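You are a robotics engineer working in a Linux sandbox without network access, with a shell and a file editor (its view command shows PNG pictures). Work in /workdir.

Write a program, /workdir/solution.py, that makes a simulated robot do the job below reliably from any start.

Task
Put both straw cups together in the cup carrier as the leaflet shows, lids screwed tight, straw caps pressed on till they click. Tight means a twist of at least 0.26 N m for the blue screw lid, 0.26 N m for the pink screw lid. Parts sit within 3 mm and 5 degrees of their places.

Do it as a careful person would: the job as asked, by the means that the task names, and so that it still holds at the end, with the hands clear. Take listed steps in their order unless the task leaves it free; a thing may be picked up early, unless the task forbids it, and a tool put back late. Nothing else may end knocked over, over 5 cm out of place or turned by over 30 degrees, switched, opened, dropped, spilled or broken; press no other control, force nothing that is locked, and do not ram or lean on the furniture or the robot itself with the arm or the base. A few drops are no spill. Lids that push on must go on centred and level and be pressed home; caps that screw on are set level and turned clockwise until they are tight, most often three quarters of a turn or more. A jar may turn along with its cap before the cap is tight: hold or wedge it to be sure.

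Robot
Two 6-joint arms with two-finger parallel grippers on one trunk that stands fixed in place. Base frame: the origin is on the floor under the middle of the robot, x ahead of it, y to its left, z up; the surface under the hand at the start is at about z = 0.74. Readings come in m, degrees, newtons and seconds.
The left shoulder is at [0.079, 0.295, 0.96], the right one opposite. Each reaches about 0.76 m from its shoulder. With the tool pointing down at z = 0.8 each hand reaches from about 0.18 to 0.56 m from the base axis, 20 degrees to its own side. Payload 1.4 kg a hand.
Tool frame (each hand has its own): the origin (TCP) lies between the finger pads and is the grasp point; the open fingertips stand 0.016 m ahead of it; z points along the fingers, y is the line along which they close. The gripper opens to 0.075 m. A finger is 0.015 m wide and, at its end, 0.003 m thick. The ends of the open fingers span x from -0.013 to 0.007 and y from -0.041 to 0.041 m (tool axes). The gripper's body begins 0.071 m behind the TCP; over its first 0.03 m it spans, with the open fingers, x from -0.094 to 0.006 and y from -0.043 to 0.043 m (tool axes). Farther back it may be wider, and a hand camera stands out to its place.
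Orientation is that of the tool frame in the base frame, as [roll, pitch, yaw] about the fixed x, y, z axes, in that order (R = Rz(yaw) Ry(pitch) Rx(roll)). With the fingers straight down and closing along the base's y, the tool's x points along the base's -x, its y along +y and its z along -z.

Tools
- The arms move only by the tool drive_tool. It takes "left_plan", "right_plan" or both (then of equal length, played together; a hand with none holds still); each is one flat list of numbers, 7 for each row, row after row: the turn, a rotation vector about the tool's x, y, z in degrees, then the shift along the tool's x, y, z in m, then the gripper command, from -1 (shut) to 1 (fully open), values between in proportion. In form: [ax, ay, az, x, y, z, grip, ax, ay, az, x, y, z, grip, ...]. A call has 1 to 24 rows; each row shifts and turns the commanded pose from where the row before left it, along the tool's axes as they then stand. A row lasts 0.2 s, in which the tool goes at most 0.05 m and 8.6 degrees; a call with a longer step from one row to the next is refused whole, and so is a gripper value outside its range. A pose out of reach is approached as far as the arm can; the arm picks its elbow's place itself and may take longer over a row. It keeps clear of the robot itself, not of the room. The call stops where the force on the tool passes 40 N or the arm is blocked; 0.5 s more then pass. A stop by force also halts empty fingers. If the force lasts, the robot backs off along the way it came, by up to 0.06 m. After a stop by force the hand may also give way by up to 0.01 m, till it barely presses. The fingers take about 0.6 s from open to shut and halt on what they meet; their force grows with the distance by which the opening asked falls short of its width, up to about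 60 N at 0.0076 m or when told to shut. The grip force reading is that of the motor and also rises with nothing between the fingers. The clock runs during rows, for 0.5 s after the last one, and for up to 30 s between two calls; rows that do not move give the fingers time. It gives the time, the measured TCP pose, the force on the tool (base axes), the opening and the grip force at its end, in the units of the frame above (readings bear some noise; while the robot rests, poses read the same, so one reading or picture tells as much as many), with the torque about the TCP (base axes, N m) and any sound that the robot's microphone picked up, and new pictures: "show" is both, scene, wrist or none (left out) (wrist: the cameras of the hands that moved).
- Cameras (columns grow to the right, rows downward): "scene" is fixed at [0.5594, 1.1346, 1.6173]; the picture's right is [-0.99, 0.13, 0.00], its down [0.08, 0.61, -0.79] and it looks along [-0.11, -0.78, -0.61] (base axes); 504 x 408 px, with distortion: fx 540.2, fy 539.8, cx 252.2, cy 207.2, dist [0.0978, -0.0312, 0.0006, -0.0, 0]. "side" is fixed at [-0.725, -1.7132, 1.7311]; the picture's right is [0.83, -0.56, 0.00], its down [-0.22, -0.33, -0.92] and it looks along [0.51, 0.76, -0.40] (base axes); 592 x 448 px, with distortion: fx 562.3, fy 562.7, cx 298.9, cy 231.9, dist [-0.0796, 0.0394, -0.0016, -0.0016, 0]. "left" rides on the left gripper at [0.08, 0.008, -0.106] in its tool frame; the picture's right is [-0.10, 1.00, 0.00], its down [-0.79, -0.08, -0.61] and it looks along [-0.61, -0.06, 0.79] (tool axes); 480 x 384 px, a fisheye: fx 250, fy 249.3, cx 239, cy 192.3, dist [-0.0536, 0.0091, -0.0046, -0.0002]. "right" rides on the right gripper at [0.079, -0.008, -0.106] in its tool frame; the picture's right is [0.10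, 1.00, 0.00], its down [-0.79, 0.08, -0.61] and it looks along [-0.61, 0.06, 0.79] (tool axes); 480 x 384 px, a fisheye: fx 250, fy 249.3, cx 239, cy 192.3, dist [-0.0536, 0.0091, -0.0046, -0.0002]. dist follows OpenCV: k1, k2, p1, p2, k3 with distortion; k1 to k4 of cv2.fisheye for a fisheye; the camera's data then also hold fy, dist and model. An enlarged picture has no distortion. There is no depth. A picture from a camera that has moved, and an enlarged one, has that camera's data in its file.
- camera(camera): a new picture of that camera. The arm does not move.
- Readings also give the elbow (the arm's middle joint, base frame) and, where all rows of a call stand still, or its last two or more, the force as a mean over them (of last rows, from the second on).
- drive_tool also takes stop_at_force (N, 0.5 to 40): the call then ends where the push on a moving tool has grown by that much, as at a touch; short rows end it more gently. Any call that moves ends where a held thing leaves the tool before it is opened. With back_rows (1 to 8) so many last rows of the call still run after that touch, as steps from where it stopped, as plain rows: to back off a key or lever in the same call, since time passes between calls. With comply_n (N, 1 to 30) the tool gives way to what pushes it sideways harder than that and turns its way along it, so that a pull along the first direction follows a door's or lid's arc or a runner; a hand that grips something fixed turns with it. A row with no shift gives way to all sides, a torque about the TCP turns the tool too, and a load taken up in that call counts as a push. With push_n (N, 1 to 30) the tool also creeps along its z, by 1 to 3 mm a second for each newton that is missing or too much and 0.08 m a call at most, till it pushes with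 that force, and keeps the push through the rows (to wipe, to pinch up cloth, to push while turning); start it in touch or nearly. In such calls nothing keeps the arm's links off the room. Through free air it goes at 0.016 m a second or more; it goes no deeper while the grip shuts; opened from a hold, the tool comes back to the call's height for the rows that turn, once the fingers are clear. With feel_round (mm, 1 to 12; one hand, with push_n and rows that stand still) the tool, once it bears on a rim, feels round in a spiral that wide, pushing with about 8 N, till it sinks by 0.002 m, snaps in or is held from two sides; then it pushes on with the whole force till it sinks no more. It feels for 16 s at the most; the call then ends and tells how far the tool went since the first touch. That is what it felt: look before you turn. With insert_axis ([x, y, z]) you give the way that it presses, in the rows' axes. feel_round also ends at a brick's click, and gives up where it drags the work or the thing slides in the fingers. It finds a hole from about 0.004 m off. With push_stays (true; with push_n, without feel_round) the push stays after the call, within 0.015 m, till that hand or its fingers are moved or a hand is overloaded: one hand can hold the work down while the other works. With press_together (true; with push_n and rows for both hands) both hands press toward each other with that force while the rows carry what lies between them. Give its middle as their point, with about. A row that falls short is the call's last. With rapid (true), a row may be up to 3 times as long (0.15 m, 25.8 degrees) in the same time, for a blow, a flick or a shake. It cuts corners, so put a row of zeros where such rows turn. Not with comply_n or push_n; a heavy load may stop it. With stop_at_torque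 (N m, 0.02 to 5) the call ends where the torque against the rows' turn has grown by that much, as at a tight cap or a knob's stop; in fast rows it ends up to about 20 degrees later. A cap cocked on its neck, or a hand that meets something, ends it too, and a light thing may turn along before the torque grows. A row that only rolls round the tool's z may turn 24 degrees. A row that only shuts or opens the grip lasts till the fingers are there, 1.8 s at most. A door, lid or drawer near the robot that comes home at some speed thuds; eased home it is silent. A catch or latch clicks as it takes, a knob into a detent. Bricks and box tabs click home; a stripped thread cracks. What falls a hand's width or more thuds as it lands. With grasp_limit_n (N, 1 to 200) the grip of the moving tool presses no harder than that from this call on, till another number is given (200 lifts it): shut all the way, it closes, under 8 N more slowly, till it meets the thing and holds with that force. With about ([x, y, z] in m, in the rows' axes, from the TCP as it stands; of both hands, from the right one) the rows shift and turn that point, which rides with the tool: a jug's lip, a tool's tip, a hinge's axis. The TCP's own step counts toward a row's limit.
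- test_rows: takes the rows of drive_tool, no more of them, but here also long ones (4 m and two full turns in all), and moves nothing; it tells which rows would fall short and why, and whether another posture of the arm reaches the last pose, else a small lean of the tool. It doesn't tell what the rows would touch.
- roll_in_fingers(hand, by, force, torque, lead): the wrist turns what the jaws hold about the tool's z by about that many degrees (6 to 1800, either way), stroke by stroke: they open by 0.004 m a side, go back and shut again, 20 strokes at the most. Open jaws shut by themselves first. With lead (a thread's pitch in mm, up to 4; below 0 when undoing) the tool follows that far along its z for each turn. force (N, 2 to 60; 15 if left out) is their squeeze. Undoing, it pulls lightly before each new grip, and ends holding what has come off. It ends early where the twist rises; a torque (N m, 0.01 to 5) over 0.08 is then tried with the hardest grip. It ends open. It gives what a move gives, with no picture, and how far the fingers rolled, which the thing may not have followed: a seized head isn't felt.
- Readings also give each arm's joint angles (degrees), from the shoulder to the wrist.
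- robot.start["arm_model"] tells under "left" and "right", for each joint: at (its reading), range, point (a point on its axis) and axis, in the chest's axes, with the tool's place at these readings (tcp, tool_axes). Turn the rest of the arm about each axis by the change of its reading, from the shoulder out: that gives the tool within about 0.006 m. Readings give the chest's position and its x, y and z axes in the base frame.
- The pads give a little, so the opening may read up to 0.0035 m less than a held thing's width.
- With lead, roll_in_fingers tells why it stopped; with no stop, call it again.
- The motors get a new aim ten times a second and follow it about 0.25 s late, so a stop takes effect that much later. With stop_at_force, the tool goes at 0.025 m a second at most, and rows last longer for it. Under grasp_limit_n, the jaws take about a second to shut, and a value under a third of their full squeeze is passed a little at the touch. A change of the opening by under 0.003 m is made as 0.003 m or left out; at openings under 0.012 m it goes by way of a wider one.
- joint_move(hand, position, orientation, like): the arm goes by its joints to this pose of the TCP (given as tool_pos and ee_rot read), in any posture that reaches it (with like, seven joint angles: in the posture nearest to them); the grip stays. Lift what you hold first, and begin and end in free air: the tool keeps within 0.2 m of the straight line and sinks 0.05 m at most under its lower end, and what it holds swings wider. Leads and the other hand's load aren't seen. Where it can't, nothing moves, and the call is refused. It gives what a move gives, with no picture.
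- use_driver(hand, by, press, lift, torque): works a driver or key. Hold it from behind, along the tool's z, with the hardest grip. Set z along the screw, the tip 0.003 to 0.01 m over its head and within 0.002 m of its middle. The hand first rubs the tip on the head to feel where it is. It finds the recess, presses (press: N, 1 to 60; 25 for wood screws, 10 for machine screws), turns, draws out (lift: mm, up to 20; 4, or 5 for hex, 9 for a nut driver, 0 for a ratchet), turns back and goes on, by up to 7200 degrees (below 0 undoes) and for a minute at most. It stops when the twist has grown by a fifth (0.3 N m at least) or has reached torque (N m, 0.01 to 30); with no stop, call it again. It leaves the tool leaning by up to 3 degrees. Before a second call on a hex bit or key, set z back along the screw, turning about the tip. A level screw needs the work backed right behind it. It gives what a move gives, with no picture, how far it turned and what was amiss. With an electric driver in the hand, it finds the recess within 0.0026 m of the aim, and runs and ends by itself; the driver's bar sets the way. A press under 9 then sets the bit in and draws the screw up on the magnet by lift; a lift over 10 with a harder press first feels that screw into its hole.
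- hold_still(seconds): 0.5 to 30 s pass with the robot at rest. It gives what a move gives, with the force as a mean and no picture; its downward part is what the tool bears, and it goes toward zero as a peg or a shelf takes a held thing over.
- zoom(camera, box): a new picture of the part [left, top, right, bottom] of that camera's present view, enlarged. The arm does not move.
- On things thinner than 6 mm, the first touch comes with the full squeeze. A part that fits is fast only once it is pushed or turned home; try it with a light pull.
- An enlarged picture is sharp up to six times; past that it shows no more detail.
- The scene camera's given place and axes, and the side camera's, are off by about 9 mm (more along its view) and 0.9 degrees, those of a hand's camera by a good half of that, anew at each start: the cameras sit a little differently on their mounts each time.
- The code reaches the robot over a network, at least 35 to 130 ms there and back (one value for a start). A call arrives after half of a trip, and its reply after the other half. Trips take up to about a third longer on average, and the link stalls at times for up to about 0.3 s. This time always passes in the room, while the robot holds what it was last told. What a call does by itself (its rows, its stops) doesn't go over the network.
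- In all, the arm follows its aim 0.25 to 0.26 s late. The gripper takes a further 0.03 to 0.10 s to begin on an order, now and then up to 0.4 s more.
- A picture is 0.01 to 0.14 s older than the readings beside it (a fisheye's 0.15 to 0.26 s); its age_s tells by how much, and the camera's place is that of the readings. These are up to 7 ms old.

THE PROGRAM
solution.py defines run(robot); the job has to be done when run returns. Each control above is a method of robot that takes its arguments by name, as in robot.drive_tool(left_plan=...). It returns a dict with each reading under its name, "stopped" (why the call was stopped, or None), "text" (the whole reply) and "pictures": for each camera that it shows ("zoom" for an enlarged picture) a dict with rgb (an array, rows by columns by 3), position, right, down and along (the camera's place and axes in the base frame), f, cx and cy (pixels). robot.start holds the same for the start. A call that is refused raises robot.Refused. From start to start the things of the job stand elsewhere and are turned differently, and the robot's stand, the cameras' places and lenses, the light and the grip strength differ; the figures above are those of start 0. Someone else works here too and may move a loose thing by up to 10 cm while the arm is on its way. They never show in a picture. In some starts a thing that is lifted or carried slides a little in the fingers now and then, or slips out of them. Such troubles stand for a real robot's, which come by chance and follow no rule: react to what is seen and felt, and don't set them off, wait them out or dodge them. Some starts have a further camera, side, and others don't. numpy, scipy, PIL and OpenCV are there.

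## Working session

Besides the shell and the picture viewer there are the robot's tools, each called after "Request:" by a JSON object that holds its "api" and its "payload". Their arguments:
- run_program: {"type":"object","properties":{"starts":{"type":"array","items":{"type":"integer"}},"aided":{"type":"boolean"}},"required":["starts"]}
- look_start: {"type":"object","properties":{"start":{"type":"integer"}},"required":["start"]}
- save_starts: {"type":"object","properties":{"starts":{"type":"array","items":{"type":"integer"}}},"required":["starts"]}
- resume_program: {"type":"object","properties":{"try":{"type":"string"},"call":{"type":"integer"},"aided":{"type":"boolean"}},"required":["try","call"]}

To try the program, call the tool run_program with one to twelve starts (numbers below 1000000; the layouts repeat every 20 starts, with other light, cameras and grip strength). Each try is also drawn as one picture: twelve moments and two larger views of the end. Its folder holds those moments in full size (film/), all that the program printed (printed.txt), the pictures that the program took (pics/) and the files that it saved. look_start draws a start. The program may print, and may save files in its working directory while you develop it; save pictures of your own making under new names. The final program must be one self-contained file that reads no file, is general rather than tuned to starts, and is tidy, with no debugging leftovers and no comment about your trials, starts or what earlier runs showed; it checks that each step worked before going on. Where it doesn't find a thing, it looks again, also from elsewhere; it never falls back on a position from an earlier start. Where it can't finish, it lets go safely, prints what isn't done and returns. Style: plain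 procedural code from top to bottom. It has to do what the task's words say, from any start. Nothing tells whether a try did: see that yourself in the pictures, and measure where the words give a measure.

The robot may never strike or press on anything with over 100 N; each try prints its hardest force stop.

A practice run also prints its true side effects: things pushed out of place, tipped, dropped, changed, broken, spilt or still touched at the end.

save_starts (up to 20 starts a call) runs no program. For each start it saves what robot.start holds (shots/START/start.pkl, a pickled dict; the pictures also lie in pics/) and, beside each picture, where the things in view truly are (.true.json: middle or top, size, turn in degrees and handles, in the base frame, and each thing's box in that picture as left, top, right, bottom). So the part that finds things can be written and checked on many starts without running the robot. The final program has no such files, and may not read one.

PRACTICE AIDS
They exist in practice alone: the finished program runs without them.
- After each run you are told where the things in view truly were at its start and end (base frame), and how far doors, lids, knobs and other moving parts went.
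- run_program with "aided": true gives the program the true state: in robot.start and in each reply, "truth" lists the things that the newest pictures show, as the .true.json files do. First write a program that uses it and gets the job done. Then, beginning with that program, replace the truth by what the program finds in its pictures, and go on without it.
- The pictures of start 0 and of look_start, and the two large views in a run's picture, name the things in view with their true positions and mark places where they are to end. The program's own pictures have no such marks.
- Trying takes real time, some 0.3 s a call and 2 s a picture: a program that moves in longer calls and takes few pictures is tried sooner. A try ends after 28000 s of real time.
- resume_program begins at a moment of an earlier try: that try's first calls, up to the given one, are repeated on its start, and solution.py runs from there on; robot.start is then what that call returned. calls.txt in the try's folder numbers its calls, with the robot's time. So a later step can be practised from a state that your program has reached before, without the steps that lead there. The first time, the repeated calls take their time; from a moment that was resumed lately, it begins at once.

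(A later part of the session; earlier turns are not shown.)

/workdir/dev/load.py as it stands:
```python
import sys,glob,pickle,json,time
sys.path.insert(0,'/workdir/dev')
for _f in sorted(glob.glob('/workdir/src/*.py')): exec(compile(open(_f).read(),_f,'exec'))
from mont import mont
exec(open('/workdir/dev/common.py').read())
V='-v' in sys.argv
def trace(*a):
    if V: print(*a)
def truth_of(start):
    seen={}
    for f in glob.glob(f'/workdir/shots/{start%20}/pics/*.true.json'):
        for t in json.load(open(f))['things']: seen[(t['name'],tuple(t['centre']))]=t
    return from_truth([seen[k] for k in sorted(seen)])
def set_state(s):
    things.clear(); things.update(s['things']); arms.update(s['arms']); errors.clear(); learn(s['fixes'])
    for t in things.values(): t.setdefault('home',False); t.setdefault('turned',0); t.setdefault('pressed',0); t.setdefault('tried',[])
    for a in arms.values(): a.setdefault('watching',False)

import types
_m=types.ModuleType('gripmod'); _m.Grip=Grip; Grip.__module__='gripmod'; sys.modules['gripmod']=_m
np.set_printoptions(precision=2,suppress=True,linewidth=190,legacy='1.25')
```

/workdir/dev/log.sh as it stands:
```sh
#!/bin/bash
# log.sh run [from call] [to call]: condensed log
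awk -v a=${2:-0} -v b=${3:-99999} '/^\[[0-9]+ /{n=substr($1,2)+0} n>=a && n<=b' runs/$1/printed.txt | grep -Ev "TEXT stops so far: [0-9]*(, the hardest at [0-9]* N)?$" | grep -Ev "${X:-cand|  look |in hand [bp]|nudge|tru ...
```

```bash
cd /workdir; for r in 029_start41 029_start58; do echo == $r; X='  look |in hand [bp]|nudge|truth|STATE|turned|stand by|align|entering|down|wring|press|stroke [0-9]{3} |screw|tightening|click|settled\? [a-z]* (bumper|cup|basket|lid)' W=120 dev/log.sh $r 17 2000 | head -100; done
```

```text
== 029_start41
[54 78s] plan pink bumper 0.7 'right', 0.025, tilt=30) 30 None
[58 87s]    missing {'pink bumper': (array([294]), 0.02)}
pink bumper: it is not where it was
[65 94s]    cand pink bumper None [ 0.61 -0.09  0.74] [-0.  0.  1.] 0.46 [254]
[68 99s]    cand pink bumper None [ 0.61 -0.09  0.74] [-0. -0.  1.] 0.68 [292]
[68 99s] plan pink bumper 4.3 'right', 0.025, tilt=35) 60 None
[71 107s]    missing {'carrier': (array([71]), 0.17), 'stand': (array([122]), 0.0), 'blue basket': (array([46]), 0.15), 
pink bumper: it is not where it was
[76 113s]    missing {'blue lid': (array([106]), 0.14), 'blue cap': (array([37]), 0.0), 'pink basket': (array([63]), 0.0
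[76 113s]    cand pink bumper None [ 0.59 -0.08  0.77] [ 1.   -0.03 -0.  ] 0.25 [176]
[79 118s]    cand pink bumper None [ 0.61 -0.09  0.74] [-0. -0.  1.] 0.74 [146]
[82 122s]    cand pink bumper None [ 0.61 -0.09  0.74] [-0. -0.  1.] 0.66 [292]
[85 128s]    cand carrier None [0.41 0.05 0.74] [-0. -0.  1.] 0.87 [664]
[89 137s]    cand stand None [0.61 0.01 0.74] [-0. -0.  1.] 0.64 [212]
[92 140s]    cand blue basket None [0.54 0.21 0.74] [ 0. -0.  1.] 0.82 [314]
[96 150s]    cand pink cup None [ 0.49 -0.12  0.74] [-0. -0.  1.] 0.78 [391]
[96 150s] plan pink bumper 7.0 'right', 0.025, tilt=50) 75 None
[99 159s]    missing {'carrier': (array([34]), 0.29), 'stand': (array([140]), 0.04), 'blue cup': (array([104]), 0.0), 'p
pink bumper: it is not where it was
[104 166s]    cand pink bumper None [ 0.6  -0.09  0.74] [0. 0. 1.] 0.4 [292]
[108 178s]    cand stand None [0.61 0.01 0.74] [-0. -0.  1.] 0.63 [212]
[111 181s]    cand blue cup None [0.38 0.39 0.74] [-0.  0.  1.] 0.68 [321]
[114 187s]    cand blue lid None [0.64 0.16 0.74] [ 0. -0.  1.] 0.7 [223]
[118 197s]    cand pink cup None [ 0.49 -0.12  0.74] [-0. -0.  1.] 0.77 [388]
[118 197s] plan pink bumper 7.9 'right', 0.025, tilt=50) 75 None
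[121 206s]    missing {'carrier': (array([40]), 0.28), 'stand': (array([126]), 0.1), 'blue lid': (array([36]), 0.0), 'pi
pink bumper: it is not where it was
[126 212s]    cand pink bumper None [ 0.61 -0.09  0.74] [-0. -0.  1.] 0.43 [292]
[130 223s]    cand stand None [0.61 0.01 0.74] [-0.  0.  1.] 0.62 [212]
[133 227s]    cand blue cap None [0.54 0.47 0.75] [-0.57 -0.82  0.  ] 0.63 [74]
[137 234s]    cand pink cup None [ 0.49 -0.12  0.74] [-0. -0.  1.] 0.78 [389]
[137 234s] plan pink bumper 7.2 'right', 0.025, tilt=35) 60 None
[140 242s]    missing {'stand': (array([107]), 0.04), 'blue lid': (array([37]), 0.19), 'pink bumper': (array([292]), 0.1
pink bumper: it is not where it was
[145 248s]    missing {'blue basket': (array([133]), 0.16), 'blue lid': (array([106]), 0.11), 'blue cap': (array([38]), 
[145 248s]    cand pink bumper None [ 0.55 -0.1   0.77] [ 0. -0. -1.] 0.33 [123]
[148 253s]    cand pink bumper None [ 0.61 -0.09  0.74] [0. 0. 1.] 0.43 [286]
[151 259s]    cand pink bumper None [ 0.61 -0.09  0.74] [-0. -0.  1.] 0.65 [292]
[154 264s]    cand carrier None [0.41 0.05 0.74] [-0. -0.  1.] 0.88 [664]
[158 274s]    cand stand None [0.61 0.01 0.74] [-0.  0.  1.] 0.62 [212]
[162 282s]    cand pink cup None [ 0.49 -0.13  0.74] [-0. -0.  1.] 0.77 [388]
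[162 282s] plan pink bumper 11.1 'right', 0.025, tilt=50) 75 None
[165 291s]    missing {'carrier': (array([87]), 0.09), 'stand': (array([136]), 0.02), 'blue basket': (array([92]), 0.15)
pink bumper: it is not where it was
[167 295s] CHAOS lay blue cup (2.338514670665265, 'left', 0.066, tilt=50))
[187 323s]    cand blue cup None [0.27 0.21 0.77] [0.7  0.72 0.  ] 0.71 [258]
[190 328s]    cand blue cup None [0.27 0.21 0.77] [0.7  0.72 0.  ] 0.76 [362]
[193 334s]    cand carrier None [0.41 0.05 0.74] [0. 0. 1.] 0.82 [654]
[196 336s]    cand stand None [0.61 0.01 0.74] [-0. -0.  1.] 0.62 [212]
[199 339s]    cand blue basket None [0.54 0.21 0.74] [ 0. -0.  1.] 0.8 [318]
[202 344s]    cand blue lid None [0.64 0.16 0.74] [ 0. -0.  1.] 0.7 [223]
[206 354s]    cand pink bumper None [ 0.61 -0.09  0.74] [-0. -0.  1.] 0.66 [282]
[206 354s] plan blue cup 2.4 'left', 0.066, tilt=50) 0 None
[252 403s] plan blue basket 0.0 'left', 0.075, tilt=15) -15 None
[282 435s] plan blue lid 3.7 'left', 0.012, tilt=35) -15 None
[311 468s] CHAOS lay blue straw (2.8129937987763634, 'left', 0.1262, tilt=55))
[332 498s]    cand blue straw None [0.41 0.16 0.74] [0.27 0.96 0.02] 0.76 [218]
[335 503s]    cand blue straw None [0.41 0.16 0.74] [0.27 0.96 0.02] 0.77 [212]
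[335 503s] plan blue straw 2.8 'left', 0.1262, tilt=55) 0 None
[411 570s] settled? blue straw [-0.4   0.32 -4.96] 0.5 0.5
[411 570s] plan blue straw 0.0 'left', 0.1262, tilt=15) -30 None
[481 625s] settled? blue straw [-0.05 -0.33 -5.26] 0.3 0.3
[481 625s] plan blue straw 0.7 'right', 0.1262, tilt=30) 45 None
[523 670s]    missing {'pink basket': (array([ 0, 87]), 0.26)}
[557 689s] settled? blue straw [-0.81  0.41 -5.06] 0.4 0.4
[557 689s] plan blue straw 0.7 'left', 0.1262, tilt=30) -45 None
[564 707s]    missing {'pink basket': (array([36]), 0.28)}
[621 747s] settled? blue straw [-0.92  0.16 -5.14] 1.2 1.2
[621 747s] plan blue straw 1.0 'left', 0.1262, tilt=15) -30 None
[693 804s] settled? blue straw [-0.18 -0.21 -5.23] 0.4 0.4
[693 804s] plan blue straw 1.7 'right', 0.1262, tilt=30) 45 None
[722 841s]    missing {'pink basket': (array([ 0, 88]), 0.19)}
[728 844s]    missing {'pink basket': (array([ 0, 87]), 0.18)}
[756 860s] settled? blue straw [-0.53 -0.18 -4.9 ] 0.3 0.3
[756 860s] plan blue straw 1.7 'left', 0.1262, tilt=30) -30 None
[829 923s] settled? blue straw [-0.86  0.1  -5.29] 0.6 0.6
[829 923s] plan blue straw 2.0 'right', 0.1262, tilt=45) 45 None
[857 958s]    missing {'pink basket': (array([ 0, 86]), 0.28)}
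[871 967s]    missing {'pink basket': (array([ 0, 85]), 0.2)}
[878 972s]    missing {'pink basket': (array([ 0, 85]), 0.24)}
[906 987s] settled? blue straw [-0.49 -0.13 -4.84] 0.7 0.7
[906 987s] plan blue straw 3.0 'left', 0.1262, tilt=45) -45 None
[909 1003s] real 3945
Traceback (most recent call last):
  File "solution.py", line 2361, in run
    try: f(robot)
         ~^^^^^^^
  File "solution.py", line 2303, in run
    if BASE[name] in ["carrier", *done] and persist(robot, name, advance):
                                            ~~~~~~~^^^^^^^^^^^^^^^^^^^^^^
  File "solution.py", line 2423, in persist
    return _persist(robot,name,step)
  File "solution.py", line 2272, in persist
    done, troubles = step(robot, name, troubles >= 3), 0
                     ~~~~^^^^^^^^^^^^^^^^^^^^^^^^^^^^
  File "solution.py", line 2231, in advance
== 029_start58
[42 70s] plan pink bumper 0.0 'right', 0.025, tilt=10) 60 None
[68 100s] plan blue cup 0.2 'right', 0.066, tilt=20) 15 None
[73 107s]    missing {'stand': (array([44]), 0.25)}
[80 117s] CHAOS drop blue cup [0.45 0.04 0.8 ]
blue cup: chaos
blue cup: it has slipped out of the fingers
[89 130s]    cand blue cup blue bumper [0.45 0.04 0.75] [ 0.01 -0.    1.  ] 0.71 [325]
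[89 130s] plan pink cup 0.0 'right', 0.066, tilt=10) 15 None
[108 153s]    missing {'blue lid': (array([40]), 0.2)}
[116 160s] plan blue basket 0.4 'left', 0.075, tilt=25) 0 None
[129 182s] CHAOS drop blue basket [0.45 0.04 0.86]
blue basket: chaos
blue basket: it has slipped out of the fingers
[137 199s]    cand blue basket blue cup [0.45 0.04 0.77] [-0.    0.01  1.  ] 0.75 [126]
[140 204s]    cand blue basket blue cup [0.45 0.04 0.77] [0. 0. 1.] 0.8 [160]
[140 204s] plan pink basket 0.0 'right', 0.075, tilt=15) -15 None
[152 225s] CHAOS drop pink basket [ 0.44 -0.06  0.86]
pink basket: chaos
pink basket: it has slipped out of the fingers
[159 235s]    cand pink basket pink cup [ 0.44 -0.06  0.77] [0. 0. 1.] 0.79 [164]
[162 241s]    cand pink basket pink cup [ 0.44 -0.06  0.77] [ 0. -0.  1.] 0.79 [149]
[162 241s] plan blue lid 3.4 'left', 0.012, tilt=30) -30 None
[174 265s] CHAOS drop blue lid [0.45 0.04 0.87]
blue lid: chaos
blue lid: it has slipped out of the fingers
[183 277s]    cand blue lid blue cup [0.46 0.04 0.84] [ 0.01 -0.01  1.  ] 0.69 [131]
[186 281s]    cand blue lid blue cup [0.46 0.04 0.84] [0.01 0.01 1.  ] 0.76 [206]
[186 281s] plan pink lid 2.6 'right', 0.012, tilt=10) 0 None
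[199 303s] CHAOS drop pink lid [ 0.45 -0.06  0.87]
pink lid: chaos
pink lid: it has slipped out of the fingers
[208 315s]    cand pink lid pink cup [ 0.44 -0.06  0.84] [ 0.01 -0.    1.  ] 0.64 [125]
[211 319s]    cand pink lid pink cup [ 0.44 -0.06  0.84] [0.   0.01 1.  ] 0.7 [207]
[211 319s] plan blue straw 1.1 'right', 0.1262, tilt=35) 15 None
[225 337s] CHAOS drop blue straw [0.46 0.04 0.89]
[226 338s]    TEXT heard: thud
blue straw: chaos
blue straw: it has slipped out of the fingers
[232 345s]    cand blue straw None [0.45 0.01 0.74] [ 0. -0.  1.] 0.32 [36]
[235 350s]    cand blue straw None [0.54 0.04 0.87] [ 0.  0. -1.] 0.3 [42]
[238 356s]    cand blue straw None [0.45 0.   0.74] [-0.  0.  1.] 0.26 [134]
[241 361s]    cand blue straw None [0.42 0.03 0.74] [-0.  0.  1.] 0.29 [30]
[244 366s]    cand blue straw None [0.44 0.01 0.74] [ 0. -0.  1.] 0.32 [34]
[247 372s]    cand blue straw
[250 378s]    cand blue straw
[254 388s]    cand blue straw
[258 396s]    cand blue straw
[262 404s]    cand blue straw
[266 412s]    cand blue straw
[270 419s]    cand blue straw None [0.45 0.07 0.87] [ 0.  0. -1.] 0.25 [35]
[273 425s]    cand blue straw None [0.44 0.07 0.74] [0. 0. 1.] 0.3 [34]
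[277 435s]    cand blue straw
[281 442s]    cand blue straw
[285 447s]    cand blue straw
[289 453s]    cand blue straw
[292 456s]    cand blue straw
[296 461s]    cand blue straw
[299 465s]    cand blue straw
blue straw: the blue straw is nowhere to be seen
blue straw: skip
blue straw: skip
blue straw: skip
pink straw: skip
[303 471s] plan pink straw 0.7 'right', 0.1262, tilt=30) 15 None
[317 489s] CHAOS drop pink straw [ 0.44 -0.06  0.88]
[318 490s]    TEXT heard: thud
pink straw: chaos
pink straw: it has slipped out of the fingers
[324 498s]    cand pink straw None [ 0.54 -0.05  0.74] [ 0. -0.  1.] 0.37 [150]
[327 503s]    cand pink straw
[330 510s]    cand pink straw pink lid [ 0.44 -0.06  0.78] [ 0.06 -0.12  0.99] 0.29 [59]
[333 515s]    cand pink straw None [ 0.56 -0.05  0.74] [0. 0. 1.] 0.32 [156]
[336 521s]    cand pink straw
[339 529s]    cand pink straw None [ 0.41 -0.05  0.87] [-0.  0. -1.] 0.26 [40]
[342 533s]    cand pink straw None [ 0.41 -0.06  0.74] [ 0. -0.  1.] 0.38 [32]
[345 539s]    cand pink straw None [ 0.55 -0.12  0.74] [0.24 0.97 0.02] 0.43 [104]
[348 545s]    cand pink straw None [ 0.55 -0.12  0.74] [0.26 0.96 0.02] 0.39 [214]
[351 551s]    cand pink straw None [ 0.55 -0.12  0.74] [0.25 0.97 0.02] 0.47 [104]
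[354 557s]    cand pink straw None [ 0.55 -0.12  0.74] [0.26 0.96 0.02] 0.42 [214]
pink straw: no hand can move it
[359 570s]    cand pink straw None [ 0.55 -0.12  0.74] [0.27 0.96 0.02] 0.41 [214]
pink straw: no hand can move it
[364 583s]    cand pink straw None [ 0.55 -0.12  0.74] [0.27 0.96 0.02] 0.41 [214]
pink straw: no hand can move it
Not done: blue straw, pink straw, blue cap, pink cap
[367 598s] real 1880
```

View /workdir/runs/029_start58/film.png

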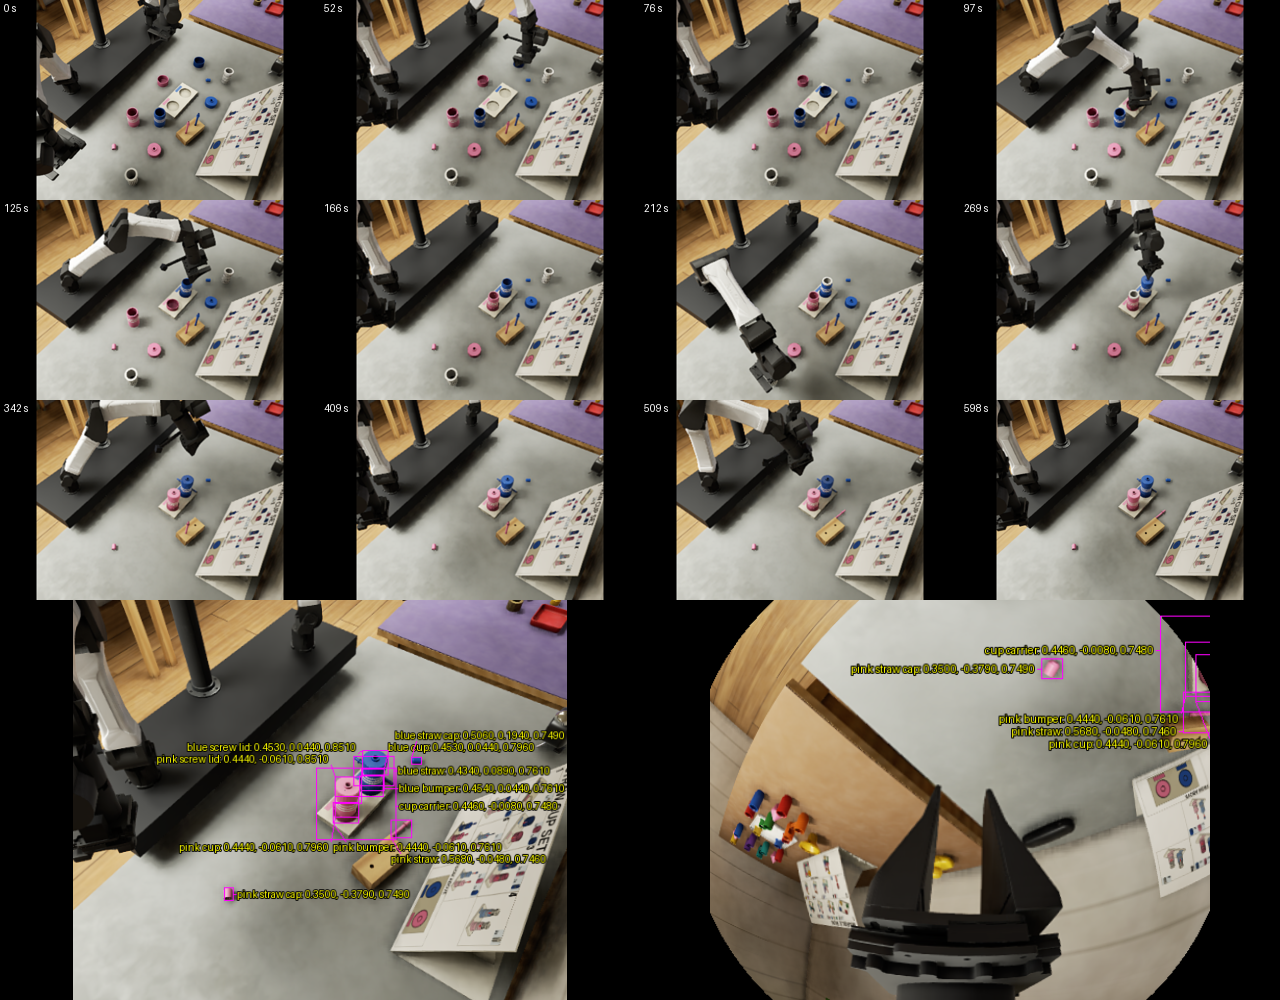

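```bash
cd /workdir; wc -l src/*.py; cat dev/t51.py; cat dev/t29.py; cat dev/log.sh
```

```text
   226 src/a_base.py
   452 src/b_vision.py
   311 src/c_motion.py
   236 src/d_look.py
   315 src/e_find.py
   223 src/f_plan.py
   428 src/g_skills.py
   120 src/h_job.py
  2311 total
exec(open('/workdir/dev/t29.py').read())
tiles=[]
for n in sys.argv[2:]:
    if n[0]=='-': continue
    vs,tr=load_view(f'/workdir/runs/{sys.argv[1]}/view_{int(n.rstrip("zw")):03d}.pkl'); take_in(vs); items=LAST['items']; vs=LAST['views']; print(n,brief(items))
    tiles+=[marked(v,k,items,480) for v in vs for k in range(len(v['pictures'])) if not(n[-1]=='z' and k==0) and not(n[-1]=='w' and k>0)]
mont(tiles,'/workdir/v/s.jpg',min(len(tiles),2 if len(tiles)==4 else 3),480)
exec(open('/workdir/dev/load.py').read())
_fit=fit; LAST={}
def fit(views,doubt,items,*a):
    r=_fit(views,doubt,items,*a); LAST['items']=items
    if V and len(items)>1:
        print('   fit',a[0],*[(lambda d:np.r_[np.degrees(d[:3]),1000*d[3:]].round(1))(twist_between(v['expected'],v['tool'])) for v in views],brief(items))
    return r
_bf=best_fit
def best_fit(*a):
    r=_bf(*a); LAST['views'],LAST['items']=r[:2]; return r
def brief(items): return ' '.join(f"{i['name'].replace('blue ','b').replace('pink ','p')}:"+','.join(f"{f}/{s}" for f,s in zip(i['fitting'],i['shown'])) for i in items if i['shown'].sum()>=15)
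def load_view(path):
    st,v,tr=pickle.load(open(path,'rb')); set_state(st)
    v=v if isinstance(v,list) else [v]
    for x in v: x.setdefault('other',np.zeros((0,4)))
    return v,tr
def view_files(run_,a=0,b=99999):
    fs=[(int(f.split('_')[-1][:-4]),f) for f in glob.glob(f'/workdir/runs/{run_}/view_*.pkl')]
    return [(n,f) for n,f in sorted(fs) if a<=n<=b]
def marked(v,k,items,size=480,crop=None):
    pic=v['pictures'][k]; cam=compose(v['tool'],v['mount'])
    P,own,off,st,sl=match(dict(v,pictures=[pic]),items,[],2)
    h,w=pic['rgb'].shape[:2]; c,r=crop or (np.array([w,h])/2,max(h,w)/2); sc=size/2/r
    M=np.array([[sc,0,size/2-c[0]*sc],[0,sc,size/2-c[1]*sc]]); im=cv2.warpAffine(pic['rgb'][:,:,::-1].copy(),M,(size,size),flags=cv2.INTER_CUBIC)
    for u,o,g in zip(pixels(pic,cam,P),off,st): cv2.circle(im,tuple(np.round((M@[*u,1])*16).astype(int)),18,(0,255,0) if g>0 and abs(o)<1 else (255,0,0),-1,cv2.LINE_AA,4)
    return im
#!/bin/bash
# log.sh run [from call] [to call]: condensed log
awk -v a=${2:-0} -v b=${3:-99999} '/^\[[0-9]+ /{n=substr($1,2)+0} n>=a && n<=b' runs/$1/printed.txt | grep -Ev "TEXT stops so far: [0-9]*(, the hardest at [0-9]* N)?$" | grep -Ev "${X:-cand|  look |in hand [bp]|nudge|truth|STATE|turned|missing|stand by}" | sed 's/ in hand \[.*//; s/Grip(hand=//g; s/height=//g; s/, skew=0//g' | cut -c1-${W:-130}
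```

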